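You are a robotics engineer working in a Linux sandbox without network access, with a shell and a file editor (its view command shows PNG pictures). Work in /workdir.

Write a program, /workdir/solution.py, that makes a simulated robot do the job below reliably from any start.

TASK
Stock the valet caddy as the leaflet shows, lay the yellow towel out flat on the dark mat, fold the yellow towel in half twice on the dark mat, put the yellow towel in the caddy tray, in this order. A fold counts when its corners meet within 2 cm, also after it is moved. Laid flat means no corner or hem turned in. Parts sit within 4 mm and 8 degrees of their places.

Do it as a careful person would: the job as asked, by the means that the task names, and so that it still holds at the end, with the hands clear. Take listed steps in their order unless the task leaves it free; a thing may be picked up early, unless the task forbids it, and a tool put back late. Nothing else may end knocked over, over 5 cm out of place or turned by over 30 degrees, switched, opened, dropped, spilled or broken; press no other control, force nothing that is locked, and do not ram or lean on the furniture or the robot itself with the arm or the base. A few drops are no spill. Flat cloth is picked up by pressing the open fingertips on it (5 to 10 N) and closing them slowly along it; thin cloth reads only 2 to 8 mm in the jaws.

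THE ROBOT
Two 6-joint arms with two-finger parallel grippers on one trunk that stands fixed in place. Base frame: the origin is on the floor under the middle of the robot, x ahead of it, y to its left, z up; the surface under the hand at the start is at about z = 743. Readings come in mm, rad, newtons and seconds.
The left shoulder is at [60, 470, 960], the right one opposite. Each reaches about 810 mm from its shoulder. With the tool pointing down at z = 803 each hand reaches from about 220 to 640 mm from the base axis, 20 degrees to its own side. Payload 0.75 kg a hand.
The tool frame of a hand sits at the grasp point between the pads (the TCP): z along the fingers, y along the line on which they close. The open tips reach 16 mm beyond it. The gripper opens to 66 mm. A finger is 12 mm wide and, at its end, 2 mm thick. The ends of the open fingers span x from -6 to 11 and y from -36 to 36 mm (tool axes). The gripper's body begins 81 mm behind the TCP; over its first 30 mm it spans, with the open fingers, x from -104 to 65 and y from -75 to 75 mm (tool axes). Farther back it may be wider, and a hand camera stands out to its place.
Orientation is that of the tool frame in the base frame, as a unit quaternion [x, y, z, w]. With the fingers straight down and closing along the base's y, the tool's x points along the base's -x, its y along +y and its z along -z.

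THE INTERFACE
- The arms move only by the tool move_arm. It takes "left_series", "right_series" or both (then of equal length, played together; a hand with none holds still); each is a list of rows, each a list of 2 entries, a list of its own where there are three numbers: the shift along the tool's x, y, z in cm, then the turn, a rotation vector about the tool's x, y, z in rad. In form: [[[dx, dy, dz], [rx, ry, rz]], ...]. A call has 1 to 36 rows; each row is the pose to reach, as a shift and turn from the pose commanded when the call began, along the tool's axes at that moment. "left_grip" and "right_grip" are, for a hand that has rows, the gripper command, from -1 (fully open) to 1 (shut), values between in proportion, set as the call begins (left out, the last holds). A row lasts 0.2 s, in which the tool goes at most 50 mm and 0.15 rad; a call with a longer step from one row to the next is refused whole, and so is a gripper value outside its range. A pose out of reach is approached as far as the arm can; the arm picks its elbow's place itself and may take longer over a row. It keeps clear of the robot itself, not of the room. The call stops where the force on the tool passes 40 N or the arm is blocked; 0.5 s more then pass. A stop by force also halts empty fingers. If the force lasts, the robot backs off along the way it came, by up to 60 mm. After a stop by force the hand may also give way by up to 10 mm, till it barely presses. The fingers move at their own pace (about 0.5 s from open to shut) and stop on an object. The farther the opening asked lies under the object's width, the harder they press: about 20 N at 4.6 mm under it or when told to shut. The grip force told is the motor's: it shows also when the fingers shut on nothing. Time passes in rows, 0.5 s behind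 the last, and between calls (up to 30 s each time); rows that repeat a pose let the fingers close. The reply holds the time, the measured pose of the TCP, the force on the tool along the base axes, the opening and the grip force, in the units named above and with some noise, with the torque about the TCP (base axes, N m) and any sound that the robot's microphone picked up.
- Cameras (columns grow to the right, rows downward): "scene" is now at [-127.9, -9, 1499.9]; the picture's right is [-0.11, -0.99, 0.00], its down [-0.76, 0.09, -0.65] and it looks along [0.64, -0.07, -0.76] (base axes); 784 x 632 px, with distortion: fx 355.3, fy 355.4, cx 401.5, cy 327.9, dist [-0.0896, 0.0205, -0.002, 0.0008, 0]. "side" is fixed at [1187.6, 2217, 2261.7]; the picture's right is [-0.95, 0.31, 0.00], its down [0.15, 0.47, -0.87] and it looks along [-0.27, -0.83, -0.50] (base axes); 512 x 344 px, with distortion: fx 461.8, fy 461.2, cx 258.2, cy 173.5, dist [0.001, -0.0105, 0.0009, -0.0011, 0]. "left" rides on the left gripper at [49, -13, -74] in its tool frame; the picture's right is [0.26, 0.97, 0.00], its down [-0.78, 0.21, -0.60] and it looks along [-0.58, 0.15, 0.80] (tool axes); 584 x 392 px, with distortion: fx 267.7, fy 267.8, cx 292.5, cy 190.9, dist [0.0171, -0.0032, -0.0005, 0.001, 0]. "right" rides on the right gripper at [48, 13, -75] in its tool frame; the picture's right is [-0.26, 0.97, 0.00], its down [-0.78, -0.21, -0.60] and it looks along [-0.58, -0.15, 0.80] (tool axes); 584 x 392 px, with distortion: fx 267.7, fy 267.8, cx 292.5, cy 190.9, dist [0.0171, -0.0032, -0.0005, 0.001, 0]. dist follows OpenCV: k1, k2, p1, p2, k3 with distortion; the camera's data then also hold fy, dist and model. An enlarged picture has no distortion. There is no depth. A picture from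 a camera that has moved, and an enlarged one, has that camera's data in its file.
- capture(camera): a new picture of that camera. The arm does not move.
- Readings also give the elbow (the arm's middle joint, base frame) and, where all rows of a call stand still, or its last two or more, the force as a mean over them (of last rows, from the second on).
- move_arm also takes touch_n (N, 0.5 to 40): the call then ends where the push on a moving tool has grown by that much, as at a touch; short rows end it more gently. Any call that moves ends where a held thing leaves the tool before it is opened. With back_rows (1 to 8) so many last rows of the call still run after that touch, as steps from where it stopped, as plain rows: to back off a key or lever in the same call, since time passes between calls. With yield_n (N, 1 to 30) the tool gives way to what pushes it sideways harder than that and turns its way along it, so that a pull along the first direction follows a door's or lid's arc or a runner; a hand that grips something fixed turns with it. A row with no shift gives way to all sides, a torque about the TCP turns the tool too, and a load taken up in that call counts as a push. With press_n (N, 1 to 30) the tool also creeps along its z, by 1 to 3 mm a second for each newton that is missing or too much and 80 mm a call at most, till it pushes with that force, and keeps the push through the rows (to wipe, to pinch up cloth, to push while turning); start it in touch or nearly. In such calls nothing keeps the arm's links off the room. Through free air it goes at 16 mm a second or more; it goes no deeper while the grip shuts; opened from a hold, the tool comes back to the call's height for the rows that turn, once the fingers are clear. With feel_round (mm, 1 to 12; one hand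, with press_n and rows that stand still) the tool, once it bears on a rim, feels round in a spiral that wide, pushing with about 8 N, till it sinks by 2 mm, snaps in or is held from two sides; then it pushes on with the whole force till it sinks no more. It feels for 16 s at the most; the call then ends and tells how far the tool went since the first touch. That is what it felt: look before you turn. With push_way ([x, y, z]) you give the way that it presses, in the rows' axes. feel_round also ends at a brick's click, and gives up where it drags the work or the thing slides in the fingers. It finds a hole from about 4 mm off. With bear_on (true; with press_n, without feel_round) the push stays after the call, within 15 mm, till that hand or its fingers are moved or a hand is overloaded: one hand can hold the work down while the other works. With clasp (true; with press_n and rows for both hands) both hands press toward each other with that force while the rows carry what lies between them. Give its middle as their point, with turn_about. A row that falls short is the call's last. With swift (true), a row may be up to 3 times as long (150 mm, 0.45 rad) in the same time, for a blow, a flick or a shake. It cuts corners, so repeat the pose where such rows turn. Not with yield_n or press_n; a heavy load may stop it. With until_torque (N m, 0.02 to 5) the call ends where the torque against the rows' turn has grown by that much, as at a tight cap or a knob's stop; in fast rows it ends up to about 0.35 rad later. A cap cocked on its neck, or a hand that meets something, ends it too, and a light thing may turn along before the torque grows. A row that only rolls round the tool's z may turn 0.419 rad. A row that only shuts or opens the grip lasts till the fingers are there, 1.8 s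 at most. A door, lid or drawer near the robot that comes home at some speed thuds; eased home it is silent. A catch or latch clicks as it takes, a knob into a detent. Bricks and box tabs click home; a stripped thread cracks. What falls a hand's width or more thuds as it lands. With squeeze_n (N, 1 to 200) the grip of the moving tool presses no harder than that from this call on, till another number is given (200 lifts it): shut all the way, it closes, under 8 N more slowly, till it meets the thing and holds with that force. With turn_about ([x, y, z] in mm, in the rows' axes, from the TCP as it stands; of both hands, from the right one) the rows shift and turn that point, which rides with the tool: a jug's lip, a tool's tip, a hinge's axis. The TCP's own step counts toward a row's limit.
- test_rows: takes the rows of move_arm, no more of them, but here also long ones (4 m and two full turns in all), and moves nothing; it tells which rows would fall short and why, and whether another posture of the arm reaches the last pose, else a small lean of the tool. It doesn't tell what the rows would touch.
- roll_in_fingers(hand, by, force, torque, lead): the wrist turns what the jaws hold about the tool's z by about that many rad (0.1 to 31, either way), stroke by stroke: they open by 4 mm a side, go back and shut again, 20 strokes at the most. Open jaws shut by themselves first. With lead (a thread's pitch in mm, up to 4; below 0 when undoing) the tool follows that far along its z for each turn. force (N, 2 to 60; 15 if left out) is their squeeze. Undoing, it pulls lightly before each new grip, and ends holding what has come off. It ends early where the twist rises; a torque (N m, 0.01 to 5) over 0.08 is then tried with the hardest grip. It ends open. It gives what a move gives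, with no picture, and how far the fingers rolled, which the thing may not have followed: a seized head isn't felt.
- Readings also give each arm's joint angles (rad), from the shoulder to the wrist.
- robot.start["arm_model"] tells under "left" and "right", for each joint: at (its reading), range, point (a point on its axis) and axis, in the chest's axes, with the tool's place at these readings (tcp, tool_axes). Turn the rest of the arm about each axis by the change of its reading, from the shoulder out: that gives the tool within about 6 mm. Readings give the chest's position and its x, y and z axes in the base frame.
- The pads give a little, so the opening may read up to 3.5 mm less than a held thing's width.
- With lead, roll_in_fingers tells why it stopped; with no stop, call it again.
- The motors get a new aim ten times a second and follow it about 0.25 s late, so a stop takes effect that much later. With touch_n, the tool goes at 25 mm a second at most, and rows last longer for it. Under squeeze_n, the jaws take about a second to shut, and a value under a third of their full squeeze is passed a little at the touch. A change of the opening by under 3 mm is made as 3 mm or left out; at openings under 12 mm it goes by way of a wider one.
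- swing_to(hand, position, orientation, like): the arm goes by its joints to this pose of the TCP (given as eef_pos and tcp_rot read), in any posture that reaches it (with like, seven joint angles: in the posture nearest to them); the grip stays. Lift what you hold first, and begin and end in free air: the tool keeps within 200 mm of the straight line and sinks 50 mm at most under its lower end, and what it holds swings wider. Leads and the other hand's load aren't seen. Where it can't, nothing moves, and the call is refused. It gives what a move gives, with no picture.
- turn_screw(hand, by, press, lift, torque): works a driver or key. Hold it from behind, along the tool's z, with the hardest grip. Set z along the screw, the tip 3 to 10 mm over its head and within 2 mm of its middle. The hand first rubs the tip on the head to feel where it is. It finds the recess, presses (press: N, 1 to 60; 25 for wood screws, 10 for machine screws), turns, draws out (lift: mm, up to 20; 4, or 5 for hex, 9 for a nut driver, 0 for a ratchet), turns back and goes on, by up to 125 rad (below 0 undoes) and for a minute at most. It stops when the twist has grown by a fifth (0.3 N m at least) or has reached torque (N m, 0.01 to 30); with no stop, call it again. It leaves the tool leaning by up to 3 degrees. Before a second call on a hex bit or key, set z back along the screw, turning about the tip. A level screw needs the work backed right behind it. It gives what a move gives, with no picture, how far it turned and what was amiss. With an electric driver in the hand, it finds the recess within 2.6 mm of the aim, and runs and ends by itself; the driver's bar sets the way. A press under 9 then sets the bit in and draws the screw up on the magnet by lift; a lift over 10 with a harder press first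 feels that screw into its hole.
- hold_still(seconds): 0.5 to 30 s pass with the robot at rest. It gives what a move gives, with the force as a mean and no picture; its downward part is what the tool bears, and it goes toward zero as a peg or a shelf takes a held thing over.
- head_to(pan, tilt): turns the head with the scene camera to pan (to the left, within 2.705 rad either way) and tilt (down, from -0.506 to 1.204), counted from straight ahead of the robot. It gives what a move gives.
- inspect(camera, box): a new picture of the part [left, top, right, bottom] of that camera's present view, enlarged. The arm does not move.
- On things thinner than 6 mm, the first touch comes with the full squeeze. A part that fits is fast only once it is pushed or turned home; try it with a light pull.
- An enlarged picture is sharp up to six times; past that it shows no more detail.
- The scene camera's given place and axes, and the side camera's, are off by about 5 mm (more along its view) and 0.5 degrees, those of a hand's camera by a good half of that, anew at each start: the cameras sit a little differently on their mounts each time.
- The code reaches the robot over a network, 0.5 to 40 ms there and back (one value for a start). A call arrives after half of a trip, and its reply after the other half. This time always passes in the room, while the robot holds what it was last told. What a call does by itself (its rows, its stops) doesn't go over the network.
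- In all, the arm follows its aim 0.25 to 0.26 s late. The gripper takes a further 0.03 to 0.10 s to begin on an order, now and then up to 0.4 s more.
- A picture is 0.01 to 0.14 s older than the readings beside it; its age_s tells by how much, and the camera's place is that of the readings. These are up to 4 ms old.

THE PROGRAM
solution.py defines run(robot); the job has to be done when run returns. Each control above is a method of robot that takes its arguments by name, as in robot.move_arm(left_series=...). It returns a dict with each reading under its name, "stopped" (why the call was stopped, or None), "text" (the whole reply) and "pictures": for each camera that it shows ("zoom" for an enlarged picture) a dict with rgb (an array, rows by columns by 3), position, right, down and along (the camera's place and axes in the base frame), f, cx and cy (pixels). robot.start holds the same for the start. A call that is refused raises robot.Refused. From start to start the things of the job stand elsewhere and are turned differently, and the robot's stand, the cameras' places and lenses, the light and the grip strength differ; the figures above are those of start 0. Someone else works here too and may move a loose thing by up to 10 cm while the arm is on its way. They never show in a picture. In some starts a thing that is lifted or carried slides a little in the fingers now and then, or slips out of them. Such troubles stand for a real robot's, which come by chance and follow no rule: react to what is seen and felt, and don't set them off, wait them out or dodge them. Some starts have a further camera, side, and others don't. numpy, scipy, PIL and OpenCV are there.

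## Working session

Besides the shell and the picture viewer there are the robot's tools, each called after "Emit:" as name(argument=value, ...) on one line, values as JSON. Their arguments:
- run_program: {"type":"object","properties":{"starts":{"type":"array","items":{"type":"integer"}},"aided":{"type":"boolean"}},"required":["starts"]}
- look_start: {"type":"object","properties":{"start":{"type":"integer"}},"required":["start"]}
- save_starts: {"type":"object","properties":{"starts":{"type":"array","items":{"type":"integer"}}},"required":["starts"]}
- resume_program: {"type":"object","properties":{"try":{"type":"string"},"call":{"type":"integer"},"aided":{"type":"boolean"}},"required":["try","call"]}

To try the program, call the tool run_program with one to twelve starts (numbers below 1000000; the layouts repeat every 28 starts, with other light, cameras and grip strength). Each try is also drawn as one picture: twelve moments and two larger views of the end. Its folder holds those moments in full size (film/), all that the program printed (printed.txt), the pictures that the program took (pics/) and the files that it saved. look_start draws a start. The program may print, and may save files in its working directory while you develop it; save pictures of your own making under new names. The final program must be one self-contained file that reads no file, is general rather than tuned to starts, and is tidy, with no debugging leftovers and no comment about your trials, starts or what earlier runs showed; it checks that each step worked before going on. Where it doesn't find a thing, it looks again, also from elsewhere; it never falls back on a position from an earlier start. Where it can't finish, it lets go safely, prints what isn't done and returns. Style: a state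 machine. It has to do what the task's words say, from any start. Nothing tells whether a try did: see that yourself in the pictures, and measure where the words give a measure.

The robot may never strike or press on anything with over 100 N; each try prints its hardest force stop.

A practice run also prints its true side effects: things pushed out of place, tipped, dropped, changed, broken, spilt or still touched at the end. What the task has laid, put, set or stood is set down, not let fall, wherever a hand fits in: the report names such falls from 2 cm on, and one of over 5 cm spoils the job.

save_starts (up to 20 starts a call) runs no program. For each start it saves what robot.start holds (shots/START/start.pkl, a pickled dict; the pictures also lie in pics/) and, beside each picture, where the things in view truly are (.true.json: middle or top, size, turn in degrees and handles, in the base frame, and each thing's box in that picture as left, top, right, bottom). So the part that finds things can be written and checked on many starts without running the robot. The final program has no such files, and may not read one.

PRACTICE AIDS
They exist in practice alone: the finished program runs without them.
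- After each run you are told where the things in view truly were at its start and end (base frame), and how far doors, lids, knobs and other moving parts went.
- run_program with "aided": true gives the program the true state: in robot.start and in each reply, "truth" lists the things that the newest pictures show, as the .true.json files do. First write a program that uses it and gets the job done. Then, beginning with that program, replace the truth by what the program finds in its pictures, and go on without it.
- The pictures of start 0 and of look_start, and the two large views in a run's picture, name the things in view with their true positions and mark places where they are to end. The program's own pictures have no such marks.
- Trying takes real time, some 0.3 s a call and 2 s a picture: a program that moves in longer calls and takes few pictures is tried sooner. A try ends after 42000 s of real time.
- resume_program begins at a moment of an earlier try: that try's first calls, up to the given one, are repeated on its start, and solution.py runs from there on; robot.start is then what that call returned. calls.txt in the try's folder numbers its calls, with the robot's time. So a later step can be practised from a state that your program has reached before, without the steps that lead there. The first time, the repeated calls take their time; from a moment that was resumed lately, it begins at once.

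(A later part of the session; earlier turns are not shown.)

```bash
cd /workdir; cat src/90_towel_job.py
```

```text
EASY_REACH = np.array([428.0, 0.0])         # both hands reach the near and far hem of a towel that lies here
FOLDED_X = 462.0                            # the far edge of the folded towel
FOLDING = [(197, 175), (150, 112), (120, 92)]    # the fingertips' way: short of the other hem, and height
FACING_OUT = np.array([0.5, -0.5]) * math.pi      # the yaws of the left and the right hand
FACING_IN = -FACING_OUT
# A corner is laid so far beyond the one under it, and to its left, as the layers creep in the later steps.
OVERLAP = {(1, "left"): (14.0, 0.0), (1, "right"): (9.0, 0.0), (2, "left"): (4.0, -7.0)}


class Job(Stocking):
    """The further states, which spread, fold and stow the towel."""

    def __init__(self, robot):
        super().__init__(robot)
        self.towel = None       # its outline as last seen
        self.left_at = None     # where it was last put down
        self.shunned = None     # a point at which it has no corner to be taken
        self.turns = {}         # for each hand that holds a corner, the yaw at which to lay it
        self.spreads = 0        # how often it has been spread since it was opened out

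    @property
    def own_arm(self):
        """The arm on whose side the mat lies."""
        return self.rig.left if self.mat.origin[1] > 15 else self.rig.right

    def free_near(self, spot, size=SIDE):
        """The point nearest to a spot at which a hand fits between a square of cloth and the stocked caddy."""
        return np.array([spot[0], max([spot[1]] + [foot[1] + size / 2 + 126 for _, foot in self.standing()])])

    def on_mat_near(self, spot, size=SIDE):
        """The like, for a square that is to lie wholly on the mat."""
        play = MAT_HALF - size / 2 - [9, 22]
        return np.clip(self.free_near(spot, size), self.mat.origin - play, self.mat.origin + play)

    @property
    def mat_is_far(self):
        """Whether one hand does not get down to the far hem of a towel on the mat."""
        return length(self.on_mat_near(EASY_REACH) - EASY_REACH) > 55

    def on_mat(self, outline):
        return bool(np.all(np.abs(self.mat.local(outline.border)) < MAT_HALF + FRINGE))

    def seek_towel(self):
        spots = [self.left_at] * (self.left_at is not None) + list(self.mat.world([[100, 370], [0, 0], [0, -400]]))
        for spot in spots:
            self.towel = scan(self.rig, self.rig.arms, spot, 430 if self.towel else 330)
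            if len(self.towel.border):
                self.left_at = self.towel.middle
                return self.towel
        raise Trouble("the towel is not to be seen")

    def find_towel(self):
        """Looks at the towel and decides what it needs next."""
        for arm in self.rig.arms:
            arm.obstacles = self.standing()
        outline = self.seek_towel()
        towel('scan')  # dev
        if abs(outline.box()[0].yaw) > 0.5 or not outline.measures(WHOLE, 90, 25, 90):
            return State.DRAW_OUT
        if (outline.is_flat() and self.on_mat(outline) and abs(outline.box()[0].yaw) < 0.3
                and outline.quad()[:, 0].min() > DECK_X + 76):
            return State.FOLD_ONCE
        flaw = outline.raggedness((NEAR_LEFT, NEAR_RIGHT), SIDE / 2) + abs(outline.sides()[1] - WHOLE) / 2
        trace('hem', flaw)  # dev
        return State.SPREAD if flaw < 30 and self.spreads < 3 else State.DRAW_OUT

    def corner_pinch(self, arm, corner, inward, along, turn, laid_yaw):
        """The place at which to pinch near a corner, so that the hand has about the laid yaw
        once it has made a turn."""
        middle = beside_corner(corner, inward, along)
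        return pinch_place(arm, middle, inward, self.level_at(middle) + 1.5, laid_yaw - turn)

    def draw_out(self):
        """Hangs the towel from its best corner and draws it out along the bench."""
        rig, (left, right) = self.rig, self.rig.arms
        inner, scale = (self.towel.middle, 40) if self.shunned is None else (self.shunned, 8)
        for corner in sorted(self.towel.corners(), key=lambda corner: corner.flaw - length(corner.point - inner) / scale):
            along, inward = sorted(corner.ways, key=lambda way: way @ across(corner.inward))
            turn = wrap(-math.pi / 4 - bearing(inward))
            place = self.corner_pinch(left, corner.point, inward, along, turn, -0.7 * math.pi)
            if place:
                break
        else:
            return self.fetch()
        trace('corner', corner.point, corner.flaw, corner.parts, corner.runs, place.yaw, turn)  # dev
        rig.rest(right)
        self.shunned = place.tip[:2]
        if not pinch(rig, left, place):
            raise Trouble("the fingers did not catch the towel")
        drop = math.sqrt(2) * SIDE - 40
        start = np.array([max(self.mat.origin[0] - 120, 325), max(self.mat.origin[1] - 170, -160)])
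        yaw = min(place.yaw + turn + 2 * math.pi * np.arange(-1, 2), key=lambda yaw: abs(yaw + 0.7))
        self.left_at, self.shunned, self.spreads = np.array([start[0], 180.0]), None, 0
        lead(rig, {left: [at(place.tip[:2] + 50 * corner.inward, MAT_Z + drop + 25)]}, speed=160)
        lead(rig, {left: [at(start, MAT_Z + drop + 25)]}, {left: yaw}, pause=4)
        lead(rig, {left: [[start[0], y, MAT_Z + z] for y, z in ((start[1] + 100, drop - 40), (290, 50), (350, 25))]})
        towel('kite')  # dev
        return State.DOUBLE

    def fetch(self):
        """Brings a towel that the left hand does not reach to the middle."""
        arm, middle = self.rig.right, self.towel.middle
        self.rig.rest(self.rig.left)
        places = [pinch_place(arm, middle, across(heading(yaw)), CLOTH_Z + 8, yaw)
                  for yaw in arm.azimuth(middle) + np.arange(-2.4, 2.5, 0.4)]
        if not pinch(self.rig, arm, max(filter(None, places), default=None,
                                        key=lambda place: clearance(place, PINCH_OPENING, self.standing()))):
            raise Trouble("the fingers did not catch the towel")
        self.lay_down([arm])
        return State.FIND_TOWEL

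    def double(self):
        """Takes the towel's trailing corner with the other hand and lays the towel down
        doubled, so that a corner next to the first one stands out on top."""
        rig, (left, right) = self.rig, self.rig.arms
        held = left.place.tip[:2]
        outline = glance(rig, right, held - 1.15 * SIDE * LEFTWARD)
        tip = outline.border[length(outline.border - held).argmax()]
        near = outline.border[length(outline.border - tip) < 80]
        inward = unit(unit(near - tip).sum(0))
        trace('tip', tip, length(tip - held), inward, [(c.point, c.flaw, c.runs) for c in outline.corners()[:1]])  # dev
        if length(tip - held) < 1.05 * SIDE:
            raise Trouble("the towel is not held by a corner")
        for middle, way in ((tip + 56 * inward - 13 * across(inward), inward), (tip + 35 * inward, across(inward))):
            if pinch(rig, right, pinch_place(right, middle, way, self.level_at(middle) + 1.5, 0.3)):
                break
        else:
            raise Trouble("the fingers did not catch the towel")
        drop, width = 0.72 * SIDE, span(rig) - 2
        end = np.array([DECK_X + drop + 125, max(self.mat.origin[1] + 55, -90)])
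        track = laying(end, AHEAD, drop, 70.0, 24.0)
        lifted = at(between_hands(rig) - 50 * LEFTWARD, track[0, 2])
        self.left_at = end - 80 * AHEAD
        lead(rig, abreast(rig, [lifted, track[0] + [45, 10, 0]], width),
             {right: right.place.yaw + wrap(math.pi / 2 - bearing(inward))})
        width = stretch(rig, 365.0)
        lead(rig, abreast(rig, track[:1], width), pause=3)
        towel('hang1')  # dev
        lead(rig, abreast(rig, track[1:], width), speed=110)
        unpinch(rig, {right: -LEFTWARD})
        towel('triangle')  # dev
        return State.TAKE_SECOND

    def take_second(self):
        """Takes the corner next to the one that the left hand holds."""
        rig, (left, right) = self.rig, self.rig.arms
        held = left.place.tip[:2]
        outline = glance(rig, right, held - [0.65 * SIDE, 0.65 * SIDE])
        corners = [corner for corner in outline.corners() if 0.72 < length(corner.point - held) / SIDE < 1.06]
        trace('second', [(c.point, c.flaw, c.runs, length(c.point - held)) for c in corners[:2]])  # dev
        if not corners or corners[0].flaw > 8:
            raise Trouble("no second corner of the towel stands out")
        corner = corners[0]
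        along, inward = sorted(corner.ways, key=lambda way: -way @ (held - corner.point))
        turn = -bearing(inward)
        place, laid_yaw = self.corner_pinch(right, corner.point, inward, along, turn, math.pi / 2), left.place.yaw + math.pi / 4
        if length(corner.point - held) < 270:
            lead(rig, {left: [left.place.tip + 10 * UP]}, tilts={left: 0.5}, speed=10)
        if not pinch(rig, right, place):
            raise Trouble("the fingers did not catch the towel")
        self.turns = {left: laid_yaw, right: place.yaw + turn}
        return State.OPEN_OUT

    def open_out(self):
        """Lifts the towel by the two corners and lays it out toward the robot."""
        rig, middle = self.rig, self.free_near(EASY_REACH)
        track = laying(middle - (SIDE / 2 - 54) * AHEAD, -AHEAD, SIDE - 60, 60.0, 22.0)
        top, width = track[0, 2], min(span(rig), SIDE - 2 * HEM_INSET - 20)
        way = unit((rig.left.place.tip - rig.right.place.tip)[:2])
        self.left_at = middle
        lead(rig, abreast(rig, [at(between_hands(rig) + 60 * AHEAD, top)], width, way))
        lead(rig, abreast(rig, [at(middle, top)], width), self.turns)
        width = stretch(rig, SIDE - HEM_INSET)
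        lead(rig, abreast(rig, track[:1], width), pause=4)
        lead(rig, abreast(rig, track[1:], width), speed=110)
        towel('laid2'); trace('span', span(rig), width)  # dev
        unpinch(rig, {arm: -AHEAD + 0.2 * arm.side * LEFTWARD for arm in rig.arms})
        return State.FIND_TOWEL

    def take_hem(self, yaws, layers, inset, tilts=(0.0, 0.0)):
        """Scoops the near edge up, an inset from its ends. Returns the way from it into the towel,
        and how far each hand holds it from its corner, along that way and to the left of it."""
        rig, places, offsets = self.rig, {}, {}
        corners, inward = self.towel.hem(NEAR_LEFT, NEAR_RIGHT)
        for arm, yaw, tilt, corner in zip(rig.arms, yaws, tilts, corners):
            held = corner + (FRINGE + HEM_GRASP) * inward - arm.side * inset * across(inward)
            places[arm] = scoop_place(arm, held, inward, self.level_at(held), layers, yaw, tilt)
            rig.rest(arm)
        hover(rig, places, SCOOP_OPENING)
        for (arm, place), corner in zip(places.items(), corners):
            offsets[arm] = Frame(corner, bearing(inward)).local(scoop(rig, arm, place, inward, layers))
            if not has_cloth(arm):
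                raise Trouble("the fingers did not catch the towel's edge")
        return inward, offsets

    def spread(self):
        """Lifts the towel by its near hem and lays it out anew on the mat."""
        rig, middle = self.rig, self.on_mat_near(EASY_REACH)
        self.spreads += 1
        inward, _ = self.take_hem(FACING_IN, 1, HEM_INSET)
        track = laying(middle - (SIDE / 2 - HEM_GRASP) * AHEAD, -AHEAD, SIDE - HEM_GRASP, 50.0, 10.0)
        track[:, 0] = track[:, 0].clip(max=640)
        self.left_at = middle
        hoist(rig, inward, at([EASY_REACH[0], middle[1]], track[0, 2]), -bearing(inward))
        width = stretch(rig, SIDE - HEM_INSET)
        lead(rig, abreast(rig, track[:1], width), pause=4)
        lead(rig, abreast(rig, track[1:], width), speed=110)
        towel('laid3')  # dev
        let_lie(rig, {arm: -AHEAD for arm in rig.arms})
        return State.SMOOTH_OUT

    def smooth_out(self):
        """Strokes the two corners flat by which the towel has been laid."""
        if self.seek_towel().measures(WHOLE, 40, 20, 45):
            towel('unsmoothed')  # dev
            self.smooth_corners([NEAR_LEFT, NEAR_RIGHT], 1)
        return State.FIND_TOWEL

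    def smooth_corners(self, numbers, layers):
        """Strokes some corners of the towel's outline flat, each with the nearer hand."""
        rig, corners = self.rig, self.towel.quad()
        for number in numbers:
            outward = unit(sum(unit(corners[number] - corners[number - step]) for step in (1, 3)))
            arm = min(rig.arms, key=lambda arm: length(corners[number] - 50 * outward - arm.shoulder[:2]))
            rig.rest(rig.other(arm))
            smooth(rig, arm, corners[number], outward, MAT_Z + layers * LAYER)

    def fold(self, layers, yaws, tilt, slide):
        """Lifts the near edge and draws it back till the far one has slid so far; then lays it on
        that one. The right hand leans by the tilt to make room for the left."""
        rig, (left, right) = self.rig, self.rig.arms
        way = unit(np.array([1, -1, -1, 1]) @ self.towel.quad())
        _, offsets = self.take_hem(yaws, layers, 20.0, (0.0, tilt))
        width, line = 0.99 * span(rig), unit((left.place.tip - right.place.tip)[:2])
        far_edge = Frame(between_hands(rig) + (SIDE - HEM_GRASP - slide) * way, bearing(way))
        track = [at(far_edge.world([-back, 0]), MAT_Z + height)
                 for back, height in [(SIDE - HEM_GRASP - slide - 10, 70)] + FOLDING]
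        self.left_at, self.shunned, self.spreads = far_edge.world([-SIDE / 4, 0]), far_edge.world([-SIDE / 2, 0]), 0
        towel('held'); trace('ERR held', *offsets.values(), slide, [arm.width for arm in rig.arms], [arm.place.lean for arm in rig.arms])  # dev
        lead(rig, abreast(rig, track[:2], width, line), tilts={right: tilt}, speed=90, pause=2)
        towel('pulled'); snap('p', at(self.left_at, 790.), (120, 190, 50))  # dev
        lead(rig, abreast(rig, track[2:], width, line), tilts={left: -0.22, right: tilt or -0.22}, speed=90, pause=3)
        spots = {arm: Frame(self.lower_corner(arm, far_edge, offsets[arm][1]), far_edge.yaw).world(offsets[arm] * [-1, 1] + OVERLAP[layers, arm.name])
                 for arm in ([left] if tilt else rig.arms)}
        spots.setdefault(right, spots[left] - width * across(way) + (offsets[left] - offsets[right])[0] * way)
        way = across(unit(spots[right] - spots[left]))
        end = at((spots[left] + spots[right]) / 2, MAT_Z + 7 + 2 * layers * LAYER)
        tracks = abreast(rig, [end + at(-75 * way, 55.0), end + at(-45 * way, 26.0), end + 4 * UP], width, across(way))
        lead(rig, tracks, {arm: yaw + bearing(way) for arm, yaw in zip(rig.arms, yaws)}, {right: tilt}, speed=70, pause=2)
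        for _ in range(2):
            rig.go({arm: arm.place.with_tip(track[-1] - 4 * UP) for arm, track in tracks.items()}, speed=30, pause=2)
        towel('placed'); trace('ERR tips', *[arm.place.tip for arm in tracks], *[arm.place.lean for arm in tracks], [arm.width for arm in tracks]); [jaws(rig, arm) for arm in tracks]  # dev
        let_lie(rig, dict.fromkeys(rig.arms, way))
        self.withdraw()
        self.seek_towel()
        trace('FOLD rough', fold_dist(towel('rough')))  # dev

    def lower_corner(self, arm, edge, inset):
        """The corner of the lying edge that a hand sees ahead of it."""
        way, guess = heading(edge.yaw), edge.world([0, edge.local(arm.place.tip)[1] - inset])
        view = self.rig.look(arm)
        corner = Outline([view], guess, 200).corner_near(guess, [-way, np.sign(inset) * across(way)])
        keep('lower', view, guess=guess, side=arm.side); trace('ERR lower', arm.name, guess, corner)  # dev
        if corner is None:
            raise Trouble("the towel's far edge is not to be seen")
        return corner

    def fold_once(self):
        """Lays the near hem on the far one."""
        self.fold(1, FACING_OUT, 0.0, self.towel.quad()[[FAR_LEFT, FAR_RIGHT], 0].mean() - FOLDED_X)
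        sides = np.tile([HALF, WHOLE], 2)
        if not self.towel.measures(sides, 30, 30, 40):
            raise Trouble("the first fold is not even")
        self.smooth_corners([FAR_LEFT, FAR_RIGHT], 2)
        self.seek_towel().measures(sides, 25, 25, 25)
        trace('FOLD1', fold_dist(towel('fold1')))  # dev
        return State.TURN_TOWEL

    def turn_towel(self):
        """Takes the towel by its fold and lays it down with its ends near and far."""
        rig = self.rig
        inward, _ = self.take_hem([-math.pi / 2] * 2, 2, 52.0)
        end = self.free_near([DECK_X + 112 + SIDE / 2, min(-85, self.mat.origin[1] + MAT_HALF[1] - SIDE / 2 + 12)], 2 * HEM_GRASP)
        track = laying(end, -LEFTWARD, SIDE / 2 - HEM_GRASP, 30.0, 12.0)
        self.left_at, self.shunned = end + SIDE / 6 * LEFTWARD, end
        towel('held4'); trace('ERR', [arm.width for arm in rig.arms])  # dev
        width = hoist(rig, inward, track[0], wrap(math.pi / 2 - bearing(inward)))
        towel('hung4'); snap('p', track[0] - 70 * UP, (170, 120, 80))  # dev
        lead(rig, abreast(rig, track[1:], width, -AHEAD), speed=70)
        towel('laid4'); trace('ERR', *[arm.place.lean for arm in rig.arms])  # dev
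        let_lie(rig, dict.fromkeys(rig.arms, -LEFTWARD))
        self.withdraw()
        if not self.seek_towel().measures(np.tile([WHOLE, HALF], 2), 25, 25, 25):
            raise Trouble("the first fold has come undone")
        trace('FOLD turned', fold_dist(towel('turned')))  # dev
        return State.FOLD_AGAIN

    def fold_again(self):
        """Lays the near end of the folded towel on the far one."""
        self.fold(2, [math.pi / 2] * 2, 0.42, 85.0)
        if not self.towel.measures(HALF, 35, 35, 40):
            raise Trouble("the second fold is not even")
        trace('FRAME', self.towel.box()[0].yaw); examine(self, self.rig.left, 'rough', False)  # dev
        self.smooth_corners([FAR_LEFT], 4)
        self.seek_towel().measures(HALF, 35, 35, 40)
        trace('FOLD2', fold_dist(towel('fold2'))); examine(self, self.rig.left, 'mat')  # dev
        return State.STOW

    def withdraw(self):
        """Raises both hands and parts them."""
        self.rig.go({arm: arm.within_reach(arm.place.at_height(HOVER_Z).shifted([-20, 90 * arm.side, 0]))
                     for arm in self.rig.arms})

    def stowings(self, packet, held, yaw):
        """The ways to lay the folded towel squarely into the tray, the best first: the hand's last
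        place and the way in which it goes there. The towel's own corners had best lie far from the block."""
        arm = self.rig.right
        for quarters in (3, 2, 1, 0):
            laid = Frame(self.caddy.world(TRAY_MIDDLE), self.caddy.yaw + quarters * math.pi / 2)
            end, way = laid.world(packet.local(held) - [0, 4]), -across(heading(laid.yaw))
            last = Place(at(end, TRAY_Z + TIP + 14), arm.azimuth(end) + wrap(yaw + laid.yaw - packet.yaw - arm.azimuth(end)))
            if (arm.reaches(last, last.shifted(at(25 * way, 30.0))) and abs(last.yaw - arm.azimuth(end)) < 2.4
                    and min(clearance(place, SCOOP_OPENING, arm.obstacles) for place in (last, last.shifted(at(10 * way, 20.0)))) > 5):
                trace('LAID', laid.yaw, quarters)  # dev
                yield last, way

    def stow(self):
        """Takes the folded towel by all its layers and lays it into the tray."""
        rig, arm = self.rig, self.rig.right
        rig.rest(rig.left)
        self.locate_caddy()
        corners, inward = self.towel.hem(FAR_RIGHT, NEAR_RIGHT)
        packet = Frame(self.towel.quad().mean(0), bearing(inward) - math.pi / 2)
        held = corners[0] + (FRINGE + STACK_GRASP) * inward + STACK_INSET * across(inward)
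        place = scoop_place(arm, held, inward, MAT_Z, 4, packet.yaw, grasp=STACK_GRASP)
        last, way = next(self.stowings(packet, held, place.yaw) if place else iter(()), (None, None))
        trace('VARIANT stow', STACK_GRASP, STACK_INSET)  # dev
        if last is None:
            raise Trouble("the folded towel or the tray is out of reach")
        held = scoop(rig, arm, place, inward, 4, STACK_GRASP)
        trace('FOLD held', fold_dist(towel('held3')), arm.width)  # dev
        drop = SIDE / 2 - STACK_GRASP
        track = laying(last.point[:2], way, drop, 4.0, 16.0)
        high = HOLE_Z + BOTTLE.height + drop + 45
        self.left_at, self.shunned = self.caddy.world(TRAY_MIDDLE), track[0, :2]
        lead(rig, {arm: [at(held + 20 * inward, MAT_Z + 0.5 * drop), at(held + 0.6 * drop * inward, MAT_Z + drop),
                         at(held + 0.6 * drop * inward, high)]}, speed=90)
        trace('FOLD hung', fold_dist(towel('hang4')), arm.width); snap('p', arm.place.tip - 60 * UP, (90, 110, 80))  # dev
        lead(rig, {arm: [at(track[0], high)]}, {arm: last.yaw}, speed=100)
        lead(rig, {arm: track[:1]}, pause=3)
        snap('p', at(self.caddy.world(TRAY_MIDDLE), 810.0), (100, 100, 80))  # dev
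        lead(rig, {arm: track[1:]}, speed=70)
        trace('FOLD in', fold_dist(towel('in'))); jaws(rig, arm)  # dev
        let_lie(rig, {arm: way})
        return State.CHECK_TRAY

    def check_tray(self):
        rig = self.rig
        self.towel = scan(rig, [rig.right], self.left_at, 330)
        c = towel('tray'); trace('TRAY', self.caddy.local(self.towel.middle) - TRAY_MIDDLE, fold_dist(c)); examine(self, rig.right, 'tray')  # dev
        if not self.towel.measures(HALF, 45, 35, 50):
            raise Trouble("the towel does not lie folded in the tray")
        rig.rest(rig.right)
        return State.DONE

    def lay_down(self, holders):
        """Puts down the towel, however it hangs from the hands, where both reach it."""
        rig, drop = self.rig, SIDE if len(holders) == 2 else 1.3 * SIDE
        for arm in set(rig.arms) - set(holders):
            rig.rest(arm)
        width = min(span(rig), SIDE - 2 * HEM_INSET) * (len(holders) - 1)
        track = np.array([at(EASY_REACH + [x, 0], MAT_Z + z) for x, z in ((170, drop + 30), (150, 0.8 * drop), (-110, 15))])
        self.left_at, self.shunned = EASY_REACH, track[-1, :2]
        lead(rig, {arm: [at(arm.place.tip, track[0, 2]), *abreast(rig, track, width)[arm]] for arm in holders})
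        let_lie(rig, {arm: -AHEAD for arm in holders})

    def let_go(self):
        """Puts down whatever the hands hold."""
        super().let_go()
        holders = [arm for arm in self.rig.arms if has_cloth(arm)]
        if any(arm.place.tip[2] > MAT_Z + 45 for arm in holders):
            self.lay_down(holders)
        elif holders:
            self.shunned = holders[0].place.tip[:2]
            let_lie(self.rig, {arm: STILL for arm in holders})
```

```bash
cd /workdir; cat src/70_cloth.py
```

```text
# ---------------------------------------------------------------- handling the towel

PINCH_OPENING = 44.0
SCOOP_OPENING = 38.0
FLAP = 16.0             # the cloth that a pinch leaves beyond its outer fingertip
HEM_GRASP = 26.0        # so much of a hem is between the fingers that have scooped it up
HEM_INSET = 26.0        # and so far from its corner
STACK_GRASP, STACK_INSET = 36.0, 80.0       # the like for the four hems of the folded towel
LAYER = 1.9             # the cloth's thickness
DIPS = {1: 0.033, 2: 0.135, 4: 0.2}         # a hand's lean with one fingertip on so many layers
STAGES = {1: [], 2: [], 4: []}
PRESS = 6.0             # newtons
STILL = np.zeros(2)
AHEAD, LEFTWARD = np.eye(2)


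def pinch_place(arm, middle, way, level, yaw, tilt=0.0, stroke=STILL, dip=0.0):
    """The place, with a yaw near the one given, at which the fingertips close along about a way
    on a point, and from which they can make a stroke. The hand leans along its heading by the
    tilt, or more, and along the way by the dip. None if out of reach."""
    azimuth = arm.azimuth(middle)
    yaws = azimuth + wrap(bearing(way) + np.array([0.5, -0.5]) * math.pi - azimuth)
    leans = sorted(np.arange(tilt or -0.35, 0.76, 0.05), key=abs)
    for square in sorted(yaws, key=lambda other: abs(other - yaw)):
        outward = np.sign(math.cos(square - azimuth))
        for askew, lean in itertools.product((0.0, 0.15, -0.15, 0.3, -0.3, 0.45, -0.45, 0.6, -0.6), leans):
            ahead = heading(square + askew)
            place = Place(np.zeros(3), square + askew, outward * lean * ahead + dip * (way @ across(ahead)) * across(ahead))
            place = standing_on(place, at(middle, level))
            ends = [place, place.shifted(at(stroke, 0.0))]
            if (all(clearance(end, PINCH_OPENING, arm.obstacles) > 7 for end in ends)
                    and arm.reaches(*ends, place.shifted(at(6 * heading(azimuth), 25.0)))):
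                return place
    return None


def standing_on(place, point):
    """A place shifted so that the fingertips stand on a point with their lower corners."""
    return place.with_tip(point + 8 * abs(place.axes[2, 0]) * UP)


def beside_corner(point, inward, along_hem):
    """The middle of a pinch near a corner, which has both fingertips on the cloth."""
    return point + (FLAP + PINCH_OPENING / 2) * inward + HEM_INSET * along_hem


def land(rig, arm):
    """Presses the fingertips down until they sink no more."""
    for _ in range(4):
        before = arm.place.tip[2]
        rig.press({arm: STILL}, PRESS, rows=6)
        trace('  pressed', arm.place.tip, arm.force)  # dev
        if arm.force[2] > 5 and (arm.place.tip[2] > before - 0.7 or arm.place.tip[2] < CLOTH_Z + 1):
            return


def hover(rig, places, opening):
    """Brings the hands over their places."""
    if not all(places.values()):
        raise Trouble("the towel is out of reach")
    rig.go({arm: [arm.within_reach(stop) for stop in (arm.place.at_height(max(arm.place.point[2], HOVER_Z)),
                                                      place.at_height(HOVER_Z), place.shifted(55 * UP))]
            for arm, place in places.items()}, opening=opening, pause=1)


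def press_down(rig, arm, place, opening):
    """Brings the fingertips down on a place until they press there."""
    if place is None or length(arm.place.tip[:2] - place.tip[:2]) > 25:
        hover(rig, {arm: place}, opening)
    rig.go({arm: place.shifted(32 * UP)}, speed=60, opening=opening, pause=2)
    for height in (20, 10, 3):
        if arm.place.tip[2] > place.tip[2] + height + 3:
            rig.move({arm: arm.place.with_tip(place.tip + height * UP)}, speed=40, pause=2)
        trace('  down', arm.place.tip - place.tip, (arm.place.lean - place.lean) * 1000)  # dev
    land(rig, arm)


def close_on(rig, arm, sweep=STILL):
    """Closes the pressing fingertips along the cloth and eases off."""
    rig.press({arm: sweep}, PRESS, rows=7, opening=0.0, squeeze_n=16)
    trace('  pinched', arm.place.tip, arm.width)  # dev
    rig.go({arm: arm.place.shifted(10 * UP)}, speed=50)
    jaws(rig, arm)  # dev


def has_cloth(arm):
    return 0.9 < arm.width < 24


def pinch(rig, arm, place, opening=PINCH_OPENING):
    """Pinches up the top layer of cloth; tells whether it was caught."""
    press_down(rig, arm, place, opening)
    close_on(rig, arm)
    return has_cloth(arm)


def scoop_place(arm, held, inward, level, layers, yaw, tilt=0.0, grasp=HEM_GRASP):
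    """The place at which one fingertip stands on some layers of cloth and the other beside them."""
    middle = held - (grasp + SCOOP_OPENING - HEM_GRASP) / 2 * inward
    return pinch_place(arm, middle, inward, level + layers * LAYER / 2, yaw, tilt, held - middle,
                       dip=DIPS[layers])


def scoop(rig, arm, place, inward, layers, grasp=HEM_GRASP):
    """Holds the cloth down with one fingertip while the other sweeps its edge up against it;
    returns the point that was held down. On several layers the hand leans over as it closes,
    so that the sweeping fingertip stays on the mat."""
    press_down(rig, arm, place, grasp + SCOOP_OPENING - HEM_GRASP)
    way = unit(arm.place.axes[:2, 1] * (arm.place.axes[:2, 1] @ inward))
    held, dip, width = arm.place.tip[:2] + arm.width / 2 * way, DIPS[layers], arm.width
    for opening, next_dip in STAGES[layers]:
        rig.press({arm: (width - opening) / 2 * way}, PRESS, rows=4, opening=opening,
                  lean=(next_dip - dip) * way, squeeze_n=16)
        dip, width = next_dip, opening
        trace('  ERR stage', arm.place.tip - at(held, MAT_Z), arm.width, arm.place.lean); jaws(rig, arm)  # dev
    close_on(rig, arm, (width / 2 + 4) * way)
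    trace('  scooped', held, arm.place.tip[:2] - held, arm.width)  # dev
    return held


def lift_off(rig, arms):
    rig.go({arm: arm.within_reach(arm.place.shifted(50 * UP)) for arm in arms}, speed=70)


def smooth(rig, arm, corner, outward, level):
    """Strokes a corner flat: one fingertip holds the cloth down while the other slides out over it."""
    stroke = FULL_OPENING / 2 * outward
    place = pinch_place(arm, corner - FULL_OPENING * outward, outward, level, arm.azimuth(corner), stroke=stroke, dip=0.04)
    press_down(rig, arm, place, 0.0)
    for opening in np.linspace(0, FULL_OPENING, 6)[1:]:
        rig.press({arm: stroke / 5}, PRESS, rows=3, opening=opening)
        trace('  smooth', arm.place.tip - at(corner, 0.0), arm.width, arm.force)  # dev
    lift_off(rig, [arm])


def lead(rig, tracks, yaws=None, tilts=None, speed=130.0, pause=1):
    """Takes the fingertips that hold the towel through points, turning the hands evenly to
    their last yaws and tilts, and leaning them further only where their reach asks it."""
    tracks = {arm: np.vstack([arm.place.tip, points]) for arm, points in tracks.items()}
    legs = np.max([length(np.diff(points, axis=0)) for points in tracks.values()], 0) + 1e-3
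    marks = np.r_[0, np.cumsum(legs)]
    stops = np.concatenate([np.linspace(a, b, math.ceil((b - a) / (0.2 * speed)) + 1)[1:]
                            for a, b in zip(marks, marks[1:])])
    paths = {arm: [] for arm in tracks}
    for arm, points in tracks.items():
        start, tilt = arm.place, (tilts or {}).get(arm, 0.0)
        turn, extra = (yaws or {}).get(arm, start.yaw) - start.yaw, start.lean - tilt * heading(start.yaw)
        for share in stops / marks[-1]:
            tip = np.array([np.interp(share * marks[-1], marks, column) for column in points.T])
            yaw = start.yaw + share * turn
            place = Place(tip, yaw, tilt * heading(yaw) + (1 - share) * extra).with_tip(tip)
            paths[arm].append(arm.within_reach(place).with_tip(tip))
        if min(clearance(place, arm.width, arm.obstacles) for place in paths[arm]) < -3:
            raise Trouble(f"the {arm.name} hand has no room")
    rig.go(paths, speed=1.5 * speed, pause=pause)
    if any(arm.width < 0.5 for arm in tracks):
        raise Trouble("the towel slipped out of the fingers")


def unpinch(rig, outwards):
    """Lands the pinches, which hang low over the bench, backward so that their flaps trail
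    outward; then opens the pressing fingers, which draws the pinched loops flat again."""
    paths = {}
    for arm, way in outwards.items():
        here = arm.place
        spot = here.tip[:2] - 12 * way
        place = pinch_place(arm, spot, across(heading(here.yaw)), CLOTH_Z + 6, here.yaw)
        paths[arm] = place if place and abs(place.yaw - here.yaw) < 1 else here.with_tip(at(spot, CLOTH_Z + 6))
    rig.go(paths, speed=50, pause=1)
    for arm in outwards:
        land(rig, arm)
    for opening, slide in ((0.0, 18), (16.0, 9), (32.0, 9), (PINCH_OPENING + 6, 9)):
        rig.press({arm: slide * way for arm, way in outwards.items()}, PRESS, rows=4, opening=opening)
        trace('  unpinch', *[arm.place.tip for arm in outwards])  # dev
    lift_off(rig, outwards)


def let_lie(rig, outwards):
    """Opens the hands and draws each up and outward off the towel."""
    rig.stay(list(outwards), 3, opening=SCOOP_OPENING)
    rig.go({arm: arm.within_reach(arm.place.shifted(at(20 * way, 45.0))) for arm, way in outwards.items()}, speed=60)


def span(rig):
    return float(length(rig.left.place.tip - rig.right.place.tip))


def between_hands(rig):
    return (rig.left.place.tip[:2] + rig.right.place.tip[:2]) / 2


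def abreast(rig, middles, width, way=LEFTWARD):
    """Tracks for both hands, a width apart about the middles, the left one along the way."""
    return {arm: np.asarray(middles) + arm.side * width / 2 * at(way, 0.0) for arm in rig.arms}


def hoist(rig, inward, goal, turn):
    """Lifts a hem that both hands hold till the towel hangs free, and turns it on the way to
    a point; returns how far apart the hands are."""
    width, way = span(rig) - 1, bearing(rig.left.place.tip - rig.right.place.tip)
    lifted = at(between_hands(rig) + 50 * inward, goal[2])
    lead(rig, abreast(rig, [lifted], width, heading(way)), speed=110)
    shares = np.linspace(0, 1, 7)[1:]
    lead(rig, abreast(rig, lifted + shares[:, None] * (goal - lifted), width, heading(way + shares * turn)),
         {arm: arm.place.yaw + turn for arm in rig.arms}, speed=100, pause=3)
    return width


def stretch(rig, most):
    """Draws the right hand away from the left till the towel between them is just taut."""
    left, right = rig.arms
    way, pulls = unit(right.place.tip - left.place.tip), []
    while span(rig) < most:
        rig.go({right: right.within_reach(right.place.shifted(8 * way))}, speed=40, pause=1)
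        pulls.append((left.force - right.force) @ way / 2)
        trace('  stretch', span(rig), pulls[-1])  # dev
        if pulls[-1] > min(pulls) + 3.0:
            break
    return span(rig) - 6


def laying(end, way, drop, slide, last_height):
    """The track along a way on which cloth that hangs by the drop below the fingertips is drawn
    out flat, while its low edge trails by the slide."""
    curve = [(0.0, 0.0, 1.0), (0.0, 0.35, 1.0), (0.2, 0.7, 0.85), (0.5, 0.85, 0.68), (0.8, 0.9, 0.41),
             (0.94, 0.95, 0.21), (1.0, 1.0, 0.0)]
    track = np.array([at(end - ((1 - a) * drop + (1 - b) * slide) * way, MAT_Z + max(c * drop, last_height))
                      for a, b, c in curve])
    track[0, 2] += 35
    return track
```

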